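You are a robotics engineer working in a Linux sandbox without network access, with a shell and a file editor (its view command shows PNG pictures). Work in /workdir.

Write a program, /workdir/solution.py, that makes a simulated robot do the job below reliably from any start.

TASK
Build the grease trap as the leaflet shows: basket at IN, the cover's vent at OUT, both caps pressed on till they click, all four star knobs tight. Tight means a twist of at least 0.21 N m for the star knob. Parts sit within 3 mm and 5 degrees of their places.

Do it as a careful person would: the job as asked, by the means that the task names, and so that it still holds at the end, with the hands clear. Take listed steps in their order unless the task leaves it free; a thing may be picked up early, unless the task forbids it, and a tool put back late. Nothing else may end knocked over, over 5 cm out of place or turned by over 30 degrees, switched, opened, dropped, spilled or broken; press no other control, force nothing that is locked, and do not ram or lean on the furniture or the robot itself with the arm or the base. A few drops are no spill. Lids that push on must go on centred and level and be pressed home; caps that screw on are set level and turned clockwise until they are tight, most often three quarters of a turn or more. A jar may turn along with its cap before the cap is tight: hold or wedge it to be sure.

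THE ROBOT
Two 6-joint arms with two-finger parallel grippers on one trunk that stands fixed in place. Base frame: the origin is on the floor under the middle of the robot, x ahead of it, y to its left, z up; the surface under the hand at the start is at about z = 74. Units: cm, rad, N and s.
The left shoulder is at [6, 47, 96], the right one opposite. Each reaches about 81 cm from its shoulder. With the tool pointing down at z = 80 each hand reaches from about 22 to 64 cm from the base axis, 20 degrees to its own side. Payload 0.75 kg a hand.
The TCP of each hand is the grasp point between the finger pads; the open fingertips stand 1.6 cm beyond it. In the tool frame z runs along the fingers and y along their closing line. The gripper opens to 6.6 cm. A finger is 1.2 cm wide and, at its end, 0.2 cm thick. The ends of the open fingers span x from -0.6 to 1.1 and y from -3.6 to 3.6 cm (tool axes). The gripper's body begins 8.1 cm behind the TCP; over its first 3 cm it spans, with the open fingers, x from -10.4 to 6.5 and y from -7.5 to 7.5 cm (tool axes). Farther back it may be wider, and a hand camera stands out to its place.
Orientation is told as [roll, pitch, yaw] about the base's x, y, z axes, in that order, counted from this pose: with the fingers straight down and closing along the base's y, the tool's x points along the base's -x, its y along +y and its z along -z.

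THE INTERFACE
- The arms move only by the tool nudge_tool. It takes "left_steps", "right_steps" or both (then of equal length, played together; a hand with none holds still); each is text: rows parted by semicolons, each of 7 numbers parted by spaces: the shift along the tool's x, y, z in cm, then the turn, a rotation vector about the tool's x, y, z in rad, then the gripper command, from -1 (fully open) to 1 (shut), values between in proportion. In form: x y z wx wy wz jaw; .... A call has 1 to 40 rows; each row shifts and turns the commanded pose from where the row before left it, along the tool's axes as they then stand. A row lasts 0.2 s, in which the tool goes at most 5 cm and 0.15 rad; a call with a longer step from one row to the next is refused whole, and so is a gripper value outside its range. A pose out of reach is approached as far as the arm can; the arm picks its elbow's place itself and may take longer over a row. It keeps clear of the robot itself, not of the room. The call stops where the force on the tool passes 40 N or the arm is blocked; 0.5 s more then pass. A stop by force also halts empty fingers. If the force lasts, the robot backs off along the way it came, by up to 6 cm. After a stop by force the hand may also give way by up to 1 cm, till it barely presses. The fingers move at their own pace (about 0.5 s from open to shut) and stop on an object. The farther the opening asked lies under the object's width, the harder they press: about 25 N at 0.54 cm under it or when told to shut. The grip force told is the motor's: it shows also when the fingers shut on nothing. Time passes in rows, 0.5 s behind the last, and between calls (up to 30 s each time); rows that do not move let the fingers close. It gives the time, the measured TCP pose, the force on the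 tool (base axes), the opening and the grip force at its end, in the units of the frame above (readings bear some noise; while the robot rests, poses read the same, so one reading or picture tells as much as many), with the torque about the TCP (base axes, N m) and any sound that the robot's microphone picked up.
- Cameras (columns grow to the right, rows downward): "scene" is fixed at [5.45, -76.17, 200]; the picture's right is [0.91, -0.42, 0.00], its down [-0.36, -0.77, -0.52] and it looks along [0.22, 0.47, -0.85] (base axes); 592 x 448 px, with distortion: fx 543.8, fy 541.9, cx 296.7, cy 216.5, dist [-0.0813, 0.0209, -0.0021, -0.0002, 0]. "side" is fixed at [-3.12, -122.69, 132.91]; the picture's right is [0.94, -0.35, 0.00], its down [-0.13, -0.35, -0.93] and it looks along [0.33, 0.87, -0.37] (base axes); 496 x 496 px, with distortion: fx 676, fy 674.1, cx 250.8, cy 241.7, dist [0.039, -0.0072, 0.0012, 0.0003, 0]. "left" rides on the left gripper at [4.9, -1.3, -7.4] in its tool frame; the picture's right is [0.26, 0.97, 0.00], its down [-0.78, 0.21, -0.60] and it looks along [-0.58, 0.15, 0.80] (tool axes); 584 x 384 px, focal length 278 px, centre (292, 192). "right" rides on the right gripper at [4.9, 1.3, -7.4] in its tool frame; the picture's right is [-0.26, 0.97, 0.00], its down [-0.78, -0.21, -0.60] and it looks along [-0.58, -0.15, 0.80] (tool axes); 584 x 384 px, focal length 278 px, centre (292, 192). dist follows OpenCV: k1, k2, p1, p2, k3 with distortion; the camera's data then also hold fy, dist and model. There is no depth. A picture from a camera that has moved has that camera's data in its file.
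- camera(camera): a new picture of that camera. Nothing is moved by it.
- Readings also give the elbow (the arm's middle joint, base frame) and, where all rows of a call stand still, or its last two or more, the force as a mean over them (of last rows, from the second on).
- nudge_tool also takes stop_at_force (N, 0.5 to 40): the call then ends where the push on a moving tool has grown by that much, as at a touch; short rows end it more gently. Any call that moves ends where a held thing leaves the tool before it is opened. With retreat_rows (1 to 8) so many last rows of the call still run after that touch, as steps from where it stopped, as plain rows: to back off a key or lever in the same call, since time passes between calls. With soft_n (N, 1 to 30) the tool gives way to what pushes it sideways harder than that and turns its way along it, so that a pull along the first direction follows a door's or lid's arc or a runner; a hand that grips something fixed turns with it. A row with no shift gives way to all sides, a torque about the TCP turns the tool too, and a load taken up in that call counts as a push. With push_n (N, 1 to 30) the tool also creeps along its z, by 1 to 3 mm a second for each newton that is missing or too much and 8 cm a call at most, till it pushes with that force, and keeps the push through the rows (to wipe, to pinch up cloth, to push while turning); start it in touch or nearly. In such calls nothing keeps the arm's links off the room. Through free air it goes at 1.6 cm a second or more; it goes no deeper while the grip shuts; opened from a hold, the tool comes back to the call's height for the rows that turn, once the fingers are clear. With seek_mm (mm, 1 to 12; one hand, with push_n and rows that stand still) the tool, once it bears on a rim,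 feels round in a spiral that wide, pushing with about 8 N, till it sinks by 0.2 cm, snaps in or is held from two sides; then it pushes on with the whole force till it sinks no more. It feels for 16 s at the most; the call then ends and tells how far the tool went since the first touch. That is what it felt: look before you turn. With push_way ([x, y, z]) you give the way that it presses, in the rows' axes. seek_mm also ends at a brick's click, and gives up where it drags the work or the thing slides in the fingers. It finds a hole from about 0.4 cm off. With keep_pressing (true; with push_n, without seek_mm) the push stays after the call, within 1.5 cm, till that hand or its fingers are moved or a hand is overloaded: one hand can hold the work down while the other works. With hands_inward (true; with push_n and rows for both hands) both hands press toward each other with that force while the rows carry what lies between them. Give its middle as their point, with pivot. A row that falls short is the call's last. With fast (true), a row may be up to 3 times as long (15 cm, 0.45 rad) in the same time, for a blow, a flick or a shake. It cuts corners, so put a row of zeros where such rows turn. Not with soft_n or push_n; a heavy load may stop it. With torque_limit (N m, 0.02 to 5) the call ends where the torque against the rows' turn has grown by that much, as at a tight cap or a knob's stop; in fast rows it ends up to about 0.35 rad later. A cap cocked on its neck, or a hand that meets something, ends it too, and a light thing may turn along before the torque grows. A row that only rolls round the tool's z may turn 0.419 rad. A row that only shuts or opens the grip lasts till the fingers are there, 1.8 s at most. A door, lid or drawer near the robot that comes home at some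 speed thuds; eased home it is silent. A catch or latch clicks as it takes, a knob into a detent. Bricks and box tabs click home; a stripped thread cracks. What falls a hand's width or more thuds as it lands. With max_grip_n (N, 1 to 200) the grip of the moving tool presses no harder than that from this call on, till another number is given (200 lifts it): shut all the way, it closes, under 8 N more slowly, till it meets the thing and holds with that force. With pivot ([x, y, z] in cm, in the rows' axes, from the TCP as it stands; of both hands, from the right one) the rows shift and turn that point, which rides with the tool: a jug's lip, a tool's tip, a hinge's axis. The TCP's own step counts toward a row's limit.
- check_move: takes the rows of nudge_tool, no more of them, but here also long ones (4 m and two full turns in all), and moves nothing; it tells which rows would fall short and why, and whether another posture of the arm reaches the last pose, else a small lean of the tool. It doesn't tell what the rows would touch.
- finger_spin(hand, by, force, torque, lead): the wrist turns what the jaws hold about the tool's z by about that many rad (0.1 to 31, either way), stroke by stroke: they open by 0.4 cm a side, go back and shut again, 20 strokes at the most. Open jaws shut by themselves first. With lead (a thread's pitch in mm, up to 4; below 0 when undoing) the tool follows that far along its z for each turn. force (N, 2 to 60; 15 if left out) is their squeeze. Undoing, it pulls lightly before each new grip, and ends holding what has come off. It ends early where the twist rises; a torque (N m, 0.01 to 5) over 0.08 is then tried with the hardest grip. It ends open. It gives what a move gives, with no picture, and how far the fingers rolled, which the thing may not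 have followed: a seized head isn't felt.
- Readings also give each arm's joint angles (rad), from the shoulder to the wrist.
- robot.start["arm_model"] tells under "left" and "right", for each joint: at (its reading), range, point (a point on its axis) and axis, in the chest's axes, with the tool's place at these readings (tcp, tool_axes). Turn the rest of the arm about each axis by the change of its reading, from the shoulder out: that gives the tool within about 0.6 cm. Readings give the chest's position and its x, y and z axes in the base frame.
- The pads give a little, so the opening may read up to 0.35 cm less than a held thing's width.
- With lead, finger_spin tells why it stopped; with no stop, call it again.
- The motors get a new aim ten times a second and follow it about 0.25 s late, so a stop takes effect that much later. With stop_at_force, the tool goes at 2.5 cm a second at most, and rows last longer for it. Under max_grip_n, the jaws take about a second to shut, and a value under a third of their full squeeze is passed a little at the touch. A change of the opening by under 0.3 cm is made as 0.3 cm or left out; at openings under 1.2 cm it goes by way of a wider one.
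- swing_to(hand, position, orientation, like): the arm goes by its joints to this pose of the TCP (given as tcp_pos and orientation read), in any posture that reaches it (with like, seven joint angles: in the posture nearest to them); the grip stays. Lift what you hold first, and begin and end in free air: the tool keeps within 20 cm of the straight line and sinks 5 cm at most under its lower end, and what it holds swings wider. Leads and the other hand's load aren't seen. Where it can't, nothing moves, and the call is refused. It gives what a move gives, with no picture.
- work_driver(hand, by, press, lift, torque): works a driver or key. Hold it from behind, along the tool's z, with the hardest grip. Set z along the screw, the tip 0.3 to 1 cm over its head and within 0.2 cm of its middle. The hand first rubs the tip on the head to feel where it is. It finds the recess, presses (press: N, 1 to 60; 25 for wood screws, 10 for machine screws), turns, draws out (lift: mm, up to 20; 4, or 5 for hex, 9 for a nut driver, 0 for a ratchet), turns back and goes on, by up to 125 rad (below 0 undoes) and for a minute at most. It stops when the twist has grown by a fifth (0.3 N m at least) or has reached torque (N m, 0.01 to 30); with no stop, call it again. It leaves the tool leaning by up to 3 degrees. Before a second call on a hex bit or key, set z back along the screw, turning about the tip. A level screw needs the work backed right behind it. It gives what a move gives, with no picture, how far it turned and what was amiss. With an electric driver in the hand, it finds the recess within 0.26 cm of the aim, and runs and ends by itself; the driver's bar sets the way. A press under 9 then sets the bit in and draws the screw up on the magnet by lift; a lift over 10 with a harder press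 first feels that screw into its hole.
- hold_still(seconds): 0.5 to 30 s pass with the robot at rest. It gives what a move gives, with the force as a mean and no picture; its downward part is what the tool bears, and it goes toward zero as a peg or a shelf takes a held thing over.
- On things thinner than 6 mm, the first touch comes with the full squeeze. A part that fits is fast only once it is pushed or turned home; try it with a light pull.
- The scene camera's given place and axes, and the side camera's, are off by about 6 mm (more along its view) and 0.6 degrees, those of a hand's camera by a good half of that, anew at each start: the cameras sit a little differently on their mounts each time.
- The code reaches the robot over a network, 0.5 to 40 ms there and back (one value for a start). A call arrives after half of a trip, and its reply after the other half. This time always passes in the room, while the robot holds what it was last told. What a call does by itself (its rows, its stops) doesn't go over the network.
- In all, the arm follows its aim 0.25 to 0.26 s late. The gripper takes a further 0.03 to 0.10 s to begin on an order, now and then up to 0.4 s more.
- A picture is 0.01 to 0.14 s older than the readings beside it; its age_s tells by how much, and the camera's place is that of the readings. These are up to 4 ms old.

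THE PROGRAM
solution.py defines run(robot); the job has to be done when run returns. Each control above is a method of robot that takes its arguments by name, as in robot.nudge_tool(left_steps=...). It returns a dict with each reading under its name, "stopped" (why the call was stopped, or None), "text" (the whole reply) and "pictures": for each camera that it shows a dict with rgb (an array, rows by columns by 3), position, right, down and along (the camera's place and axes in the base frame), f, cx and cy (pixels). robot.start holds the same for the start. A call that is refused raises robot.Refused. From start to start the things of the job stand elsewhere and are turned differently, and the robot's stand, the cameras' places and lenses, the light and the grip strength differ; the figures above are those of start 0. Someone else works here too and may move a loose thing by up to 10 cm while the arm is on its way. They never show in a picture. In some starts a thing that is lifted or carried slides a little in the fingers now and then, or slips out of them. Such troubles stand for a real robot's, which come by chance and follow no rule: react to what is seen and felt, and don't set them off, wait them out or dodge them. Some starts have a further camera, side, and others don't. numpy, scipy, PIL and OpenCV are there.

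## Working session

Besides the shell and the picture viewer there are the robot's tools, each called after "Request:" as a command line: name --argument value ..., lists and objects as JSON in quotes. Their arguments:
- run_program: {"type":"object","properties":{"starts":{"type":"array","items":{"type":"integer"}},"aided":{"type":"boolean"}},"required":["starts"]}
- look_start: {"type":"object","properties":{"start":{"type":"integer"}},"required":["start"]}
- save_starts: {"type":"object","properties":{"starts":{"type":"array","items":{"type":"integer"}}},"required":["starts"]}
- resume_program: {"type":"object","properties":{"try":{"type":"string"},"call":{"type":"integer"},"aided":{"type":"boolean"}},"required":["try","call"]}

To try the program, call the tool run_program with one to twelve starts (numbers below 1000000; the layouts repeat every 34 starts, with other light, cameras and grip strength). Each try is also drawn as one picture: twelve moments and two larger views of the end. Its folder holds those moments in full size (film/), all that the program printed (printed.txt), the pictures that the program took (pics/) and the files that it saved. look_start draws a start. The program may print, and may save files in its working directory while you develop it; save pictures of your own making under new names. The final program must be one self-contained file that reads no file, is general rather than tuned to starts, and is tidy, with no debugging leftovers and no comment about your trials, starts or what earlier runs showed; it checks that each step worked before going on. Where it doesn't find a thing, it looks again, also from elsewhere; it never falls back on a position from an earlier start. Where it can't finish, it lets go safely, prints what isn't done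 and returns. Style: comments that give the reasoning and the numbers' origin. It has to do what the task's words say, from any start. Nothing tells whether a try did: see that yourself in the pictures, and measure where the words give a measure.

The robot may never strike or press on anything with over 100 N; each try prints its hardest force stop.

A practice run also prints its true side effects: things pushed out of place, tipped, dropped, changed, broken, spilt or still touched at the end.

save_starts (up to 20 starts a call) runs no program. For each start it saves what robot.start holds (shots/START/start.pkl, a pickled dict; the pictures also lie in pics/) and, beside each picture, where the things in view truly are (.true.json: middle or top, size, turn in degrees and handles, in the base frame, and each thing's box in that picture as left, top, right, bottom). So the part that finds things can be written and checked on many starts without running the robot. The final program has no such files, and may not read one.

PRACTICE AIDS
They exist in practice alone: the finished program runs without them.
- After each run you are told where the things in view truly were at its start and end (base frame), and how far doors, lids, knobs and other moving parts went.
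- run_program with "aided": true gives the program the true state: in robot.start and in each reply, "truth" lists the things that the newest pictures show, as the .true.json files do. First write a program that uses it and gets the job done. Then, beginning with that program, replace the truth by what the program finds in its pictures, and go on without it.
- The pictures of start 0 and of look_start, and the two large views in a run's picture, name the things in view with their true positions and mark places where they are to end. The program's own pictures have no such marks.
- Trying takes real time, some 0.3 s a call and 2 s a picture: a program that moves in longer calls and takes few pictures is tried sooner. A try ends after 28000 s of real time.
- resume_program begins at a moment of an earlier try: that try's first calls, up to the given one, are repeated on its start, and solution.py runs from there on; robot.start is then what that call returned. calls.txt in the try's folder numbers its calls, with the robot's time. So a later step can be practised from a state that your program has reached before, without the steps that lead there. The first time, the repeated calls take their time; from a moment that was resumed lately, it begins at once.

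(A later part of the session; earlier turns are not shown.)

View /workdir/tmp/a.png

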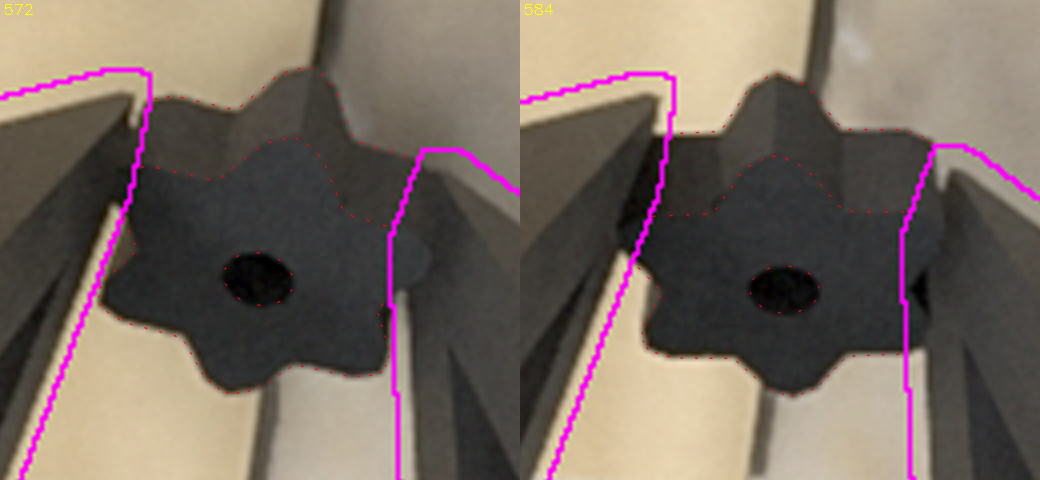

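```bash
cd /workdir; wc -l dev/*.py; cat dev/head.txt dev/m1_geom.py dev/m2_shape.py dev/m3_parts.py dev/m4_vision.py
```

```text
    96 dev/base.py
    90 dev/dbg.py
    72 dev/drv.py
    20 dev/lab.py
    98 dev/m1_geom.py
   123 dev/m2_shape.py
   116 dev/m3_parts.py
   209 dev/m4_vision.py
   267 dev/m5_arm.py
    78 dev/m6_calib.py
   174 dev/m7_find.py
   281 dev/m8_world.py
   210 dev/m9_plan.py
   140 dev/ma_station.py
   122 dev/mb_handle.py
   284 dev/mc_insert.py
   101 dev/md_knob.py
    96 dev/me_main.py
    26 dev/offline.py
    42 dev/parfit.py
   159 dev/parts0.py
    16 dev/replay.py
    35 dev/rp.py
    24 dev/show.py
  2879 total
"""Build the grease trap as its leaflet shows.

The arms first calibrate themselves on the tank and find the kit by laying measured shapes on their cameras'
pictures. For each step of the leaflet the tank is drawn to where the arms reach it, one hand brings the part
while the other one's camera watches, and the result is checked by sight, sound or twist before going on.
"""
from copy import copy
from itertools import chain as concat, product
from types import SimpleNamespace

import cv2
import numpy as np
from scipy.linalg import block_diag
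from scipy.ndimage import binary_fill_holes
from scipy.spatial import ConvexHull
from scipy.spatial.transform import Rotation


class Setback(Exception):
    """A step went wrong in a way that another try may mend."""


# ======================================================================================
# Rigid motions. A pose is a 4 x 4 matrix; lengths are in cm.
# ======================================================================================
X, Y, Z = np.eye(3)
DEG = np.pi / 180


def rot(vector):
    return cv2.Rodrigues(np.asarray(vector, float))[0]


def rotvec(R):
    return Rotation.from_matrix(R[:3, :3]).as_rotvec()


def frame(R=np.eye(3), p=(0, 0, 0)):
    T = np.eye(4)
    T[:3, :3], T[:3, 3] = R, p
    return T


def shift(*p):
    return frame(p=np.ravel(p))


def turn(vector, about=(0, 0, 0)):
    R = rot(vector)
    return frame(R, about - R @ about)


def inv(T):
    return frame(T[:3, :3].T, -T[:3, :3].T @ T[:3, 3])


def apply(T, points):
    return np.asarray(points) @ T[:3, :3].T + T[:3, 3]


def unit(v):
    return v / (np.linalg.norm(v, axis=-1, keepdims=True) + 1e-12)


def norm(v):
    return float(np.linalg.norm(v))


def wrap(angle, period=2 * np.pi):
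    return (angle + period / 2) % period - period / 2


def flat(x, y, z, yaw):
    """The pose of a thing that stands level."""
    return frame(rot(Z * yaw), (x, y, z))


def yaw_of(T):
    return np.arctan2(T[1, 0], T[0, 0])


def tilt_of(T):
    return np.arccos(np.clip(T[2, 2], -1, 1))


def moved(T, step):
    """T shifted by step[:3] and turned by step[3:] about its own origin, in the outer axes."""
    return frame(rot(step[3:]) @ T[:3, :3], T[:3, 3] + step[:3])


def step_to(A, B):
    """The step with moved(A, step) == B."""
    return np.r_[B[:3, 3] - A[:3, 3], rotvec(B[:3, :3] @ A[:3, :3].T)]


def spread(xy, z, tilt, yaw):
    """Covariance of a pose from its standard deviations in cm and degrees."""
    return np.diag(np.array([xy, xy, z, tilt * DEG, tilt * DEG, yaw * DEG]) ** 2)


def in_axes(cov, R):
    """A pose covariance told along the columns of R, in the outer axes."""
    B = np.kron(np.eye(2), R[:3, :3])
    return B @ cov @ B.T
from m1_geom import *
# ======================================================================================
# Shapes: unions of convex solids, with the edges that a camera can see on them.
# ======================================================================================


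class Solid:
    """The convex body between two outlines whose corners answer each other."""

    def __init__(self, a, b, drawn=True):
        a, b = self.ends = np.array(a, float), np.array(b, float)
        self.corners = np.vstack([a, b])
        planes = ConvexHull(self.corners).equations
        self.planes = planes[np.unique(planes.round(5) + 0.0, axis=0, return_index=True)[1]]
        self.lines = [*zip(a, b), *zip(a, np.roll(a, -1, 0)), *zip(b, np.roll(b, -1, 0))] if drawn else []
        self.rings, self.barrel = [], None

    def at(self, T):
        """A copy at another pose, which has to leave the axes of its rings as they are."""
        solid = Solid(*apply(T, self.ends))
        solid.lines = [apply(T, line) for line in self.lines]
        solid.rings = [(apply(T, middle), *rest) for middle, *rest in self.rings]
        solid.barrel = self.barrel and (*apply(T, self.barrel[:2]), self.barrel[2])
        return solid


def prism(outline, axis, lo, hi, drawn=True):
    """An outline drawn out along x, y or z (0, 1, 2) and told in the other axes: (y, z), (z, x) or (x, y)."""
    order = np.argsort([(axis + 1) % 3, (axis + 2) % 3, axis])
    return Solid(*(np.c_[outline, np.full(len(outline), h)][:, order] for h in (lo, hi)), drawn)


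def box(x0, x1, y0, y1, z0, z1, drawn=True):
    return prism([(x0, y0), (x1, y0), (x1, y1), (x0, y1)], 2, z0, z1, drawn)


def pipe(middle, axis, lo, hi, radius, bore=None):
    """A round solid. It shows its end circles and, as the view has it, two lines of outline."""
    angles = np.arange(12) * np.pi / 6
    solid = prism(middle + radius * np.c_[np.cos(angles), np.sin(angles)], axis, lo, hi, drawn=False)
    ends = [end.mean(0) for end in solid.ends]
    solid.rings = [(end, axis, r) for end in ends for r in (radius, bore) if r]
    solid.barrel = (*ends, radius)
    return solid


class Shape:
    """Solids, and flat marks on them (lines and rings), sampled every `pitch` cm along their edges."""

    def __init__(self, solids, pitch, lines=(), rings=()):
        self.solids, self.pitch, self.lines, self.rings = solids, pitch, lines, rings
        self.planes = np.vstack([s.planes for s in solids]).astype(np.float32)
        self.first = np.cumsum([0] + [len(s.planes) for s in solids[:-1]])
        self.corners = np.vstack([s.corners for s in solids])
        self.middle = (self.corners.min(0) + self.corners.max(0)) / 2
        self.half = np.ptp(self.corners, axis=0) / 2
        self.radius = np.linalg.norm(self.corners - self.middle, axis=1).max()
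        self.barrels = [s.barrel for s in solids if s.barrel]
        edges = [line for s in solids for line in s.lines]
        lines = edges + list(lines)
        counts = [max(1, round(norm(np.subtract(b, a)) / pitch)) for a, b in lines]
        points, tangents = [], []
        for (a, b), n in zip(lines, counts):
            along = np.subtract(b, a)
            points.append(a + np.outer((np.arange(n) + 0.5) / n, along))
            tangents.append(np.tile(unit(along), (n, 1)))
        for middle, axis, radius in [ring for s in solids for ring in s.rings] + list(rings):
            u, v = np.eye(3)[[(axis + 1) % 3, (axis + 2) % 3]]
            angles = np.linspace(0, 2 * np.pi, 32 if radius > 0.6 else 10, endpoint=False)[:, None]
            points.append(middle + radius * (np.cos(angles) * u + np.sin(angles) * v))
            tangents.append(np.cos(angles) * v - np.sin(angles) * u)
        points, tangents = np.vstack(points), np.vstack(tangents)
        creases = self.find_creases(points, tangents, sum(counts[:len(edges)]))
        self.points, self.tangents = points[creases], tangents[creases]

    def find_creases(self, points, tangents, count):
        """Where solids join flush or overlap, their edges are none of the whole shape."""
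        u = unit(np.cross(tangents, [0.31, 0.57, 0.76]))
        v = np.cross(tangents, u)
        inside = sum((self.depth(points + 0.02 * (np.cos(a) * u + np.sin(a) * v)) > 0).astype(int)
                     for a in np.arange(24) * np.pi / 12 + 0.05)
        keep = (inside != 12) & (inside < 23)
        keep[count:] = inside[count:] < 23
        return keep

    def heights(self, points):
        return points.astype(np.float32) @ self.planes[:, :3].T + self.planes[:, 3]

    def depth(self, points):
        """How deep points lie in the shape; outside, minus (at most) their distance from it."""
        return -np.concatenate([np.maximum.reduceat(self.heights(part), self.first, axis=1).min(1)
                                for part in np.array_split(points, len(points) // 2000 + 1)])

    def entry(self, eye, points, grow=0.0):
        """For the rays from eye (0) through points (1): where each first meets the shape, else inf."""
        start = self.heights(eye[None]) - np.float32(grow)
        slope = (points - eye).astype(np.float32) @ self.planes[:, :3].T
        slope[slope == 0] = 1e-9
        at = -start / slope
        enter = np.maximum.reduceat(np.where(slope < 0, at, 0), self.first, axis=1)
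        leave = np.minimum.reduceat(np.where(slope > 0, at, np.inf), self.first, axis=1)
        return np.where(enter < leave, enter, np.inf).min(1)

    def edges(self, eye):
        """All edge samples and their tangents for a camera at eye, hidden ones included."""
        points, tangents = [self.points], [self.tangents]
        for a, b, radius in self.barrels:
            along = unit(b - a)
            out = eye - a - along * ((eye - a) @ along)
            cos = min(radius / (norm(out) + 1e-9), 1.0)
            n = max(2, round(norm(b - a) / self.pitch + 0.01))
            for sign in (-1, 1):
                side = radius * (cos * unit(out) + sign * np.sqrt(1 - cos * cos) * np.cross(along, unit(out)))
                points.append(a + side + np.outer((np.arange(n) + 0.5) / n, b - a))
                tangents.append(np.tile(along, (n, 1)))
        return np.vstack(points), np.vstack(tangents)


def joined(parts, pitch):
    """One shape out of several, each given as (shape, pose)."""
    return Shape([solid.at(T) for shape, T in parts for solid in shape.solids], pitch,
                 [apply(T, line) for shape, T in parts for line in shape.lines],
                 [(apply(T, middle), *rest) for shape, T in parts for middle, *rest in shape.rings])
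from m2_shape import *
# ======================================================================================
# The kit. All sizes were measured by fitting these shapes to close pictures of the parts.
# Each frame has z up when the part is built in, and x along the flow, from IN to OUT.
# ======================================================================================
BOTH = (-1, 1)
TABLE = 74.0
STAND = TABLE + 0.2                             # the height of the tank's frame
RIM = 12.8                                      # top of the tank's walls and flanges
FLOOR = 0.3                                     # the walls are as thick
SLOTS = (-4.0, -1.1, 1.8, 4.7)
CRADLE = -8.5
NOTCH = 12.85                                   # middle of the end walls
STUDS = [(x, y) for x in (-10.0, 10.0) for y in (-8.9, 8.9)]
STUD_TOP = 14.2
FITTINGS = ("inlet pipe", "outlet tee")
RISER = -3.25                                   # the tee's upright pipe, from its plate
VENT = 9.6
LID = 0.5                                       # thickness of the cover


def tank_shape():
    solids, lines = [box(-13, 13, -8, 8, 0, FLOOR), box(7.43, 11.8, -0.3, 0.3, FLOOR, 1.45)], []
    solids += [pipe(stud, 2, RIM, STUD_TOP, 0.29) for stud in STUDS]
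    for s in BOTH:
        solids += [box(-13, 13, s * 7.7, s * 8, FLOOR, RIM), box(-13, 13, s * 8, s * 9.88, RIM - 0.4, RIM),
                   box(s * 12.7, s * 13, -7.7, 7.7, FLOOR, 7)]
        lines.append(((-13, s * 8, RIM), (13, s * 8, RIM)))        # the seam between wall and flange
        for u in BOTH:
            solids.append(prism([(u * 1.85, 7), (u * 7.7, 7), (u * 7.7, RIM), (u * 2.1, RIM), (u * 1.85, 12.4)],
                                0, s * 12.7, s * 13))
            for x in SLOTS:                                        # ribs, flared at the top
                a, b = x + u * 0.3, x + u * 0.55
                solids += [prism(outline, 1, s * 7.1, s * 7.7) for outline in (
                    [(FLOOR, a), (11.9, a), (11.9, b), (FLOOR, b)],
                    [(11.9, a), (12.66, a + u * 0.22), (12.66, a + u * 0.32), (11.9, b)])]
        lean = s * np.array([0, 0.62, 0.74, 0.3])                  # the cradle's walls form a funnel
        heights = (FLOOR, 1.95, 1.95, FLOOR)
        solids += [prism(list(zip(heights, CRADLE + s * 3.02 + lean)), 1, -4.03, 4.03),
                   prism(list(zip(s * 5.63 + lean, heights)), 0, CRADLE - 2.5, CRADLE + 2.5)]
    return Shape(solids, 0.8, lines)


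def basket_shape():
    solids = [box(-2.9, 2.9, -5.5, 5.5, 0, 0.25), box(-0.6, 0.6, -5.5, 5.5, 10.7, 11.8)]
    for s in BOTH:
        solids += [box(s * 2.65, s * 2.9, -5.5, 5.5, 0.25, 6), box(-2.65, 2.65, s * 5.25, s * 5.5, 0.25, 6),
                   box(-0.6, 0.6, s * 5.2, s * 5.5, 6, 10.7)]
    return Shape(solids, 0.4)


def plate_shape(low, high):
    """A baffle that is open between these heights."""
    solids = [box(-0.2, 0.2, s * 5.55, s * 7.55, low, high) for s in BOTH]
    solids += [box(-0.2, 0.2, -7.55, 7.55, a, b) for a, b in ((0, low), (high, 12.2)) if b > a]
    return Shape(solids, 0.4)


def fitting_shape(*inner):
    """A plate with a groove for the tank's wall and a stub outside (+x), and what it has inside."""
    cheeks = [prism([(0, s * 0.55), (6.4, s * 0.55), (6.4, s * 0.21), (0.5, s * 0.21), (0, s * 0.47)], 1, -2.6, 2.6)
              for s in BOTH]
    return Shape([box(-0.21, 0.21, -1.8, 1.8, 0.6, 6.4), *cheeks, pipe((0, 2.6), 0, 0.55, 2.6, 1.6, 1.38), *inner],
                 0.25)


def cover_shape():
    solids = [box(-13, 13, -9.9, 9.9, 0, LID), box(-4.45, 4.45, -0.68, 0.68, 3.0, 4.05),
              *(box(s * 3.05, s * 4.15, -0.6, 0.6, LID, 3.0) for s in BOTH),
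              pipe((VENT, 0), 2, LID, 0.85, 1.5), pipe((VENT, 0), 2, 0.85, 1.85, 1.02, 0.72)]
    label = [(-6.05, -6.53, LID), (6.05, -6.53, LID), (6.05, -3.5, LID), (-6.05, -3.5, LID)]
    return Shape(solids, 0.5, list(zip(label, np.roll(label, 1, 0))),
                 [(np.array([*stud, LID]), 2, 0.35) for stud in STUDS])


def closed_tank_shape():
    hull = Shape([box(-13, 13, -8, 8, 0, RIM), box(-13, 13, -9.88, 9.88, RIM - 0.4, RIM),
                  *(pipe(stud, 2, RIM, STUD_TOP, 0.29) for stud in STUDS)], 0.5)
    return joined([(cover_shape(), shift(RIM * Z)), (hull, np.eye(4))], 0.5)


def knob_shape():
    lobes = np.array([(1.56, 0.05), (1.43, 0.25), (0.95, 0.55), (-0.95, 0.55), (-1.43, 0.25), (-1.56, 0.05)])
    lobes = np.vstack([lobes, -lobes])
    solids = [prism(lobes @ rot(Z * k * np.pi / 3)[:2, :2], 2, 0.52, 1.6) for k in range(3)]
    for solid in solids:                        # the lobes are rounded: only their upper and lower edges show
        del solid.lines[:len(lobes)]
    return Shape(solids + [pipe((0, 0), 2, 0, 0.52, 0.7)], 0.15, rings=[(1.6 * Z, 2, 0.31)])


def rack_shape():
    """The board with the four plate slots and the two notched stands for the pipes."""
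    solids = [box(-13, 13, -16, 16, 0, 0.8)]
    solids += [box(x + s * 0.4, x + s * 0.8, -0.5, 15.5, 0.8, 2.8) for x in RACK_SLOTS for s in BOTH]
    for x, notch, top in ((-8.0, 2.6, 6.3), (7.25, 6.4, 10.25)):
        solids.append(box(x - 0.15, x + 0.15, -12.4, -5.6, 0.8, notch))
        solids += [box(x - 0.15, x + 0.15, -9 + s * 1.85, -9 + s * 3.4, notch, top) for s in BOTH]
    return Shape(solids, 0.5)


RACK_SLOTS = (-10.55, -6.95, -3.35, 0.25)
SHAPES = {
    "tank": tank_shape(),
    "basket": basket_shape(),
    "weir plate": plate_shape(7.15, 10.2),
    "scum plate": plate_shape(0, 3.5),
    "inlet pipe": fitting_shape(pipe((0, 2.6), 0, -2.6, -0.55, 1.6, 1.38)),
    "outlet tee": fitting_shape(pipe((0, 2.6), 0, -1.8, -0.55, 1.6), pipe((RISER, 0), 2, -4.8, 4.6, 1.6, 1.38)),
    "rodding cap": Shape([pipe((0, 0), 2, 0.7, 2.3, 1.83), pipe((0, 0), 2, 0, 0.7, 1.3)], 0.2),
    "cover": cover_shape(),
    "closed tank": closed_tank_shape(),
    "star knob": knob_shape(),
    "vent cap": Shape([pipe((0, 0), 2, 0, 1.6, 1.42)], 0.2, rings=[(0 * Z, 2, 1.05)]),
    "rack": rack_shape(),
    "board": Shape([box(-14, 14, -16, 16, 0, 0.8)], 0.8),
}
from m2_shape import *
# ======================================================================================
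# Seeing: a shape's pose is found by laying its edges on the edges of a picture.
# ======================================================================================


class View:
    """One picture, free of distortion, with the pose of its camera (x right, y down, z along)."""

    def __init__(self, picture, pose=None):
        rgb = np.ascontiguousarray(picture["rgb"])
        self.f = np.array([picture["f"], picture.get("fy", picture["f"])])
        self.centre = np.array([picture["cx"], picture["cy"]]) - 0.5      # pixel i spans i to i + 1
        if "dist" in picture:
            K = np.array([[self.f[0], 0, self.centre[0]], [0, self.f[1], self.centre[1]], [0, 0, 1]])
            rgb = cv2.undistort(rgb, K, np.array(picture["dist"], float))
        self.rgb = rgb.astype(np.float32)
        self.size = np.array(rgb.shape[1::-1])
        told = frame(np.c_[picture["right"], picture["down"], picture["along"]], picture["position"])
        self.pose = frame(rot(rotvec(told)), told[:3, 3]) if pose is None else pose
        self.free = np.ones(rgb.shape[:2], bool)        # False where the fingers are
        self.arm = self.colours = None
        # Colour gradients at twice the resolution, as a share of the brightness around them, so that
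        # edges count alike in light and shade.
        fine = cv2.GaussianBlur(cv2.resize(self.rgb, None, fx=2, fy=2, interpolation=cv2.INTER_CUBIC), (0, 0), 1.2)
        gx, gy = (cv2.Sobel(fine, cv2.CV_32F, *d, ksize=1) for d in ((1, 0), (0, 1)))
        mean = np.full((1, 3), 1 / 3, np.float32)
        self.tensor = cv2.merge([cv2.transform(g, mean) for g in (gx * gx, gx * gy, gy * gy)])
        self.light = cv2.GaussianBlur(cv2.transform(self.rgb, mean), (0, 0), 3) + 40

    def project(self, points):
        local = apply(inv(self.pose), points)
        return local[..., :2] / np.maximum(local[..., 2:], 0.5) * self.f + self.centre

    def rays(self, pixels):
        pixels = np.asarray(pixels, float)
        local = np.concatenate([(pixels - self.centre) / self.f, np.ones(pixels.shape[:-1] + (1,))], -1)
        return local @ self.pose[:3, :3].T

    def on_plane(self, pixels, z):
        rays = self.rays(pixels)
        return self.pose[:3, 3] + rays * (z - self.pose[2, 3]) / np.minimum(rays[..., 2:], -1e-3)

    def shows(self, pixels, rim=3):
        inside = ((pixels >= rim) & (pixels < self.size - 1 - rim)).all(-1)
        index = np.clip(np.rint(pixels), 0, self.size - 1).astype(int)
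        return inside & self.free[index[..., 1], index[..., 0]]

    def silhouette(self, bodies):
        """The pixels that convex bodies cover, each given by its corners."""
        mask = np.zeros(self.free.shape, np.uint8)
        for corners in bodies:
            if ((corners - self.pose[:3, 3]) @ self.pose[:3, 2]).max() > 0.5:
                cv2.fillConvexPoly(mask, cv2.convexHull(np.rint(self.project(corners)).astype(np.int32)), 1)
        return mask

    def blank(self, bodies, rim):
        self.free &= cv2.dilate(self.silhouette(bodies), np.ones((2 * rim + 1, 2 * rim + 1), np.uint8)) == 0

    def blank_balls(self, balls):
        depth = (balls[:, :3] - self.pose[:3, 3]) @ self.pose[:3, 2]
        free = self.free.astype(np.uint8)
        for ball, pixel, z in zip(balls, self.project(balls[:, :3]), depth):
            if z > ball[3] + 1:
                cv2.circle(free, np.rint(pixel).astype(int).tolist(), int(self.f[0] * ball[3] / z) + 2, 0, -1)
        self.free = free > 0

    def hidden(self, points, things, grow=0.0):
        """Which points lie behind one of the things, given as (shape, pose)."""
        eye = self.pose[:3, 3]
        rays = points - eye
        length = np.linalg.norm(rays, axis=1)
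        hidden = np.zeros(len(points), bool)
        for shape, T in things:
            to = apply(T, shape.middle) - eye
            along = np.clip(rays @ to / length, 0, length)
            near = np.flatnonzero(~hidden & (to @ to - 2 * along * (rays @ to) / length + along ** 2
                                             < (shape.radius + abs(grow)) ** 2))
            if len(near):
                back = inv(T)
                met = shape.entry(apply(back, eye), apply(back, points[near]), grow)
                hidden[near] = met < 1 - max(grow, 0) * 3 / length[near]
        return hidden

    def visible_edges(self, shape, T, others=()):
        """Indices into shape.edges of the samples that the picture should show."""
        points, tangents = shape.edges(apply(inv(T), self.pose[:3, 3]))
        points, tangents = apply(T, points), tangents @ T[:3, :3].T
        rays = points - self.pose[:3, 3]
        index = np.flatnonzero(self.shows(self.project(points)) & (rays @ self.pose[:3, 2] > 2)
                               & (np.abs((unit(rays) * tangents).sum(1)) < 0.97))
        index = index[~self.hidden(points[index], [(shape, T)], -0.012)]
        index = index[~self.hidden(points[index], others, 0.05)]
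        return index, points[index], tangents[index]

    def normals(self, points, tangents):
        """Pixels of edge samples, their normals there, and the move along these for a cm in space."""
        pixels = self.project(points)
        along = unit(self.project(points + 0.01 * tangents) - pixels)
        normals = np.c_[along[:, 1], -along[:, 0]]
        depth = (points - self.pose[:3, 3]) @ self.pose[:3, 2]
        local = np.c_[normals * self.f, -(normals * (pixels - self.centre)).sum(1)] / depth[:, None]
        return pixels, normals, local @ self.pose[:3, :3].T

    def peaks(self, pixels, normals, reach):
        """Edges of the picture that cross the normals: strength (0 to 1) and offset, per half pixel."""
        offsets = np.arange(-2 * reach - 1, 2 * reach + 2) / 2
        at = (pixels[:, None] + offsets[:, None] * normals[:, None]).astype(np.float32)
        side = np.c_[-normals[:, 1], normals[:, 0]].astype(np.float32)[:, None]
        tensor = sum(cv2.remap(self.tensor, 2 * (at + s * side) + 0.5, None, cv2.INTER_LINEAR)
                     for s in (-1.2, 0, 1.2)) / 3
        nx, ny = normals.T.astype(np.float32)
        across = (tensor * np.c_[nx * nx, 2 * nx * ny, ny * ny][:, None]).sum(2)
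        lengthwise = tensor[..., 0] + tensor[..., 2] - across
        slope = np.sqrt(np.maximum(across, 0))
        before, here, after = slope[:, :-2], slope[:, 1:-1], slope[:, 2:]
        # A true edge runs the way the model's does; 4 % of the brightness per pixel counts as half sure.
        light = cv2.remap(self.light, at, None, cv2.INTER_LINEAR, borderMode=cv2.BORDER_REPLICATE)
        clear = np.sqrt(np.maximum(across - 4 * lengthwise, 0)) / light
        clear = (clear * self.shows(at, 1))[:, 1:-1]
        strength = clear ** 2 / (clear ** 2 + 0.04 ** 2) * ((here >= before) & (here > after))
        between = np.clip(0.25 * (before - after) / np.minimum(before - 2 * here + after, -1e-6), -0.25, 0.25)
        return strength, offsets[1:-1] + between


def edge_samples(shape, T, views, others, most):
    """The visible edge samples in each view, and how far a step of the pose moves them across, in pixels."""
    samples = []
    for view in views:
        _, points, tangents = view.visible_edges(shape, T, others)
        if len(points) > most:
            keep = np.linspace(0, len(points) - 1, most).astype(int)
            points, tangents = points[keep], tangents[keep]
        if len(points):
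            pixels, normals, slopes = view.normals(points, tangents)
            samples.append((view, pixels, normals, np.c_[slopes, np.cross(points - T[:3, 3], slopes)]))
    return samples


def search(shape, T, cov, views, others, starts, keep):
    """The best few poses within the spread cov about T.

    For steps this small every edge sample just slides along its normal, so the picture is read once, along
    these normals, and many starting poses climb at the same time on ever less blurred copies of it."""
    samples = edge_samples(shape, T, views, others, 350)
    if not samples:
        return []
    J = np.vstack([s[3] for s in samples]).astype(np.float32)
    reach = int(np.clip(2.7 * np.percentile(np.sqrt(((J @ cov) * J).sum(1)), 85) + 3, 5, 60))
    strength = np.vstack([view.peaks(pixels, normals, reach)[0] for view, pixels, normals, _ in samples])
    offsets = (np.arange(strength.shape[1], dtype=np.float32) - 2 * reach) / 2
    rows = np.arange(len(J)) * strength.shape[1]
    JJ = (J[:, :, None] * J[:, None]).reshape(-1, 36)
    prior = np.linalg.inv(cov)
    steps = np.random.default_rng(0).standard_normal((starts, 6)) @ np.linalg.cholesky(cov).T
    steps[0] = 0
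    for blur in np.geomspace(max(reach / 7, 1.3), 0.9, 4):
        kernel = np.exp(-0.5 * (np.arange(-int(6 * blur), int(6 * blur) + 1) / (2 * blur)) ** 2)[None]
        mass, pull = (cv2.filter2D(a, -1, kernel, borderType=cv2.BORDER_CONSTANT).ravel()
                      for a in (strength, strength * offsets))
        for _ in range(5):
            slide = steps.astype(np.float32) @ J.T
            at = rows + np.clip(np.rint(2 * slide + 2 * reach), 0, 4 * reach).astype(int)
            near = np.maximum(mass[at], 0) * (np.abs(slide) < reach)
            weight = near / (near + 0.3) / (near + 0.3) / (6 * blur ** 2)
            A = (weight * near @ JJ).reshape(-1, 6, 6) + prior
            steps = np.linalg.solve(A, (weight * pull[at] @ J)[..., None])[..., 0]
    score = np.minimum(near, 1).sum(1) - 2 * ((steps @ prior) * steps).sum(1)
    best = []
    for k in np.argsort(-score):
        if all(np.percentile(np.abs(slide[k] - slide[j]), 85) > 2 for j in best):
            best.append(k)
            if len(best) == keep:
                break
    return [moved(T, steps[k]) for k in best]


def refine(shape, T, mean, cov, views, others):
    """Pull the shape's edges onto the nearest ones in the pictures, to a fraction of a pixel."""
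    prior = np.linalg.inv(cov)
    for blurs in ((2.0, 1.6, 1.3, 1.0), (1.2, 0.9, 0.7, 0.7, 0.7)):
        samples = edge_samples(shape, T, views, others, 700)
        if not samples:
            return None
        J = np.vstack([s[3] for s in samples])
        strength, offsets = (np.vstack(a) for a in zip(*(v.peaks(p, n, 5) for v, p, n, _ in samples)))
        step, home = np.zeros(6), step_to(T, mean)
        for blur in blurs:
            near = strength * np.exp(-0.5 * ((offsets - (J @ step)[:, None]) / blur) ** 2)
            mass = near.sum(1)
            # Samples of one edge err together, so each counts as if it were off by 1.2 pixels.
            weight = 1 / (mass + 0.2) / 1.2 ** 2
            info = (J * (weight * mass)[:, None]).T @ J
            step = np.linalg.solve(info + prior, J.T @ (weight * (near * offsets).sum(1)) + prior @ home)
        T = moved(T, step)
    off = step_to(mean, T)
    share = np.minimum(mass, 1).mean()
    return SimpleNamespace(pose=T, info=info, cov=np.linalg.inv(info + prior), share=share, count=len(J),
                           score=len(J) * (share - 0.25) - off @ prior @ off)


def fit(shape, T, cov, views, others=(), starts=48, keep=3):
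    """The pose of a shape that is expected at T with the spread cov. `share` of its edges were found."""
    best = None
    for rough in search(shape, T, cov, views, others, starts, keep) if starts else [T]:
        found = refine(shape, rough, T, cov, views, others)
        if found and (best is None or found.score > best.score):
            best = found
    return best
```

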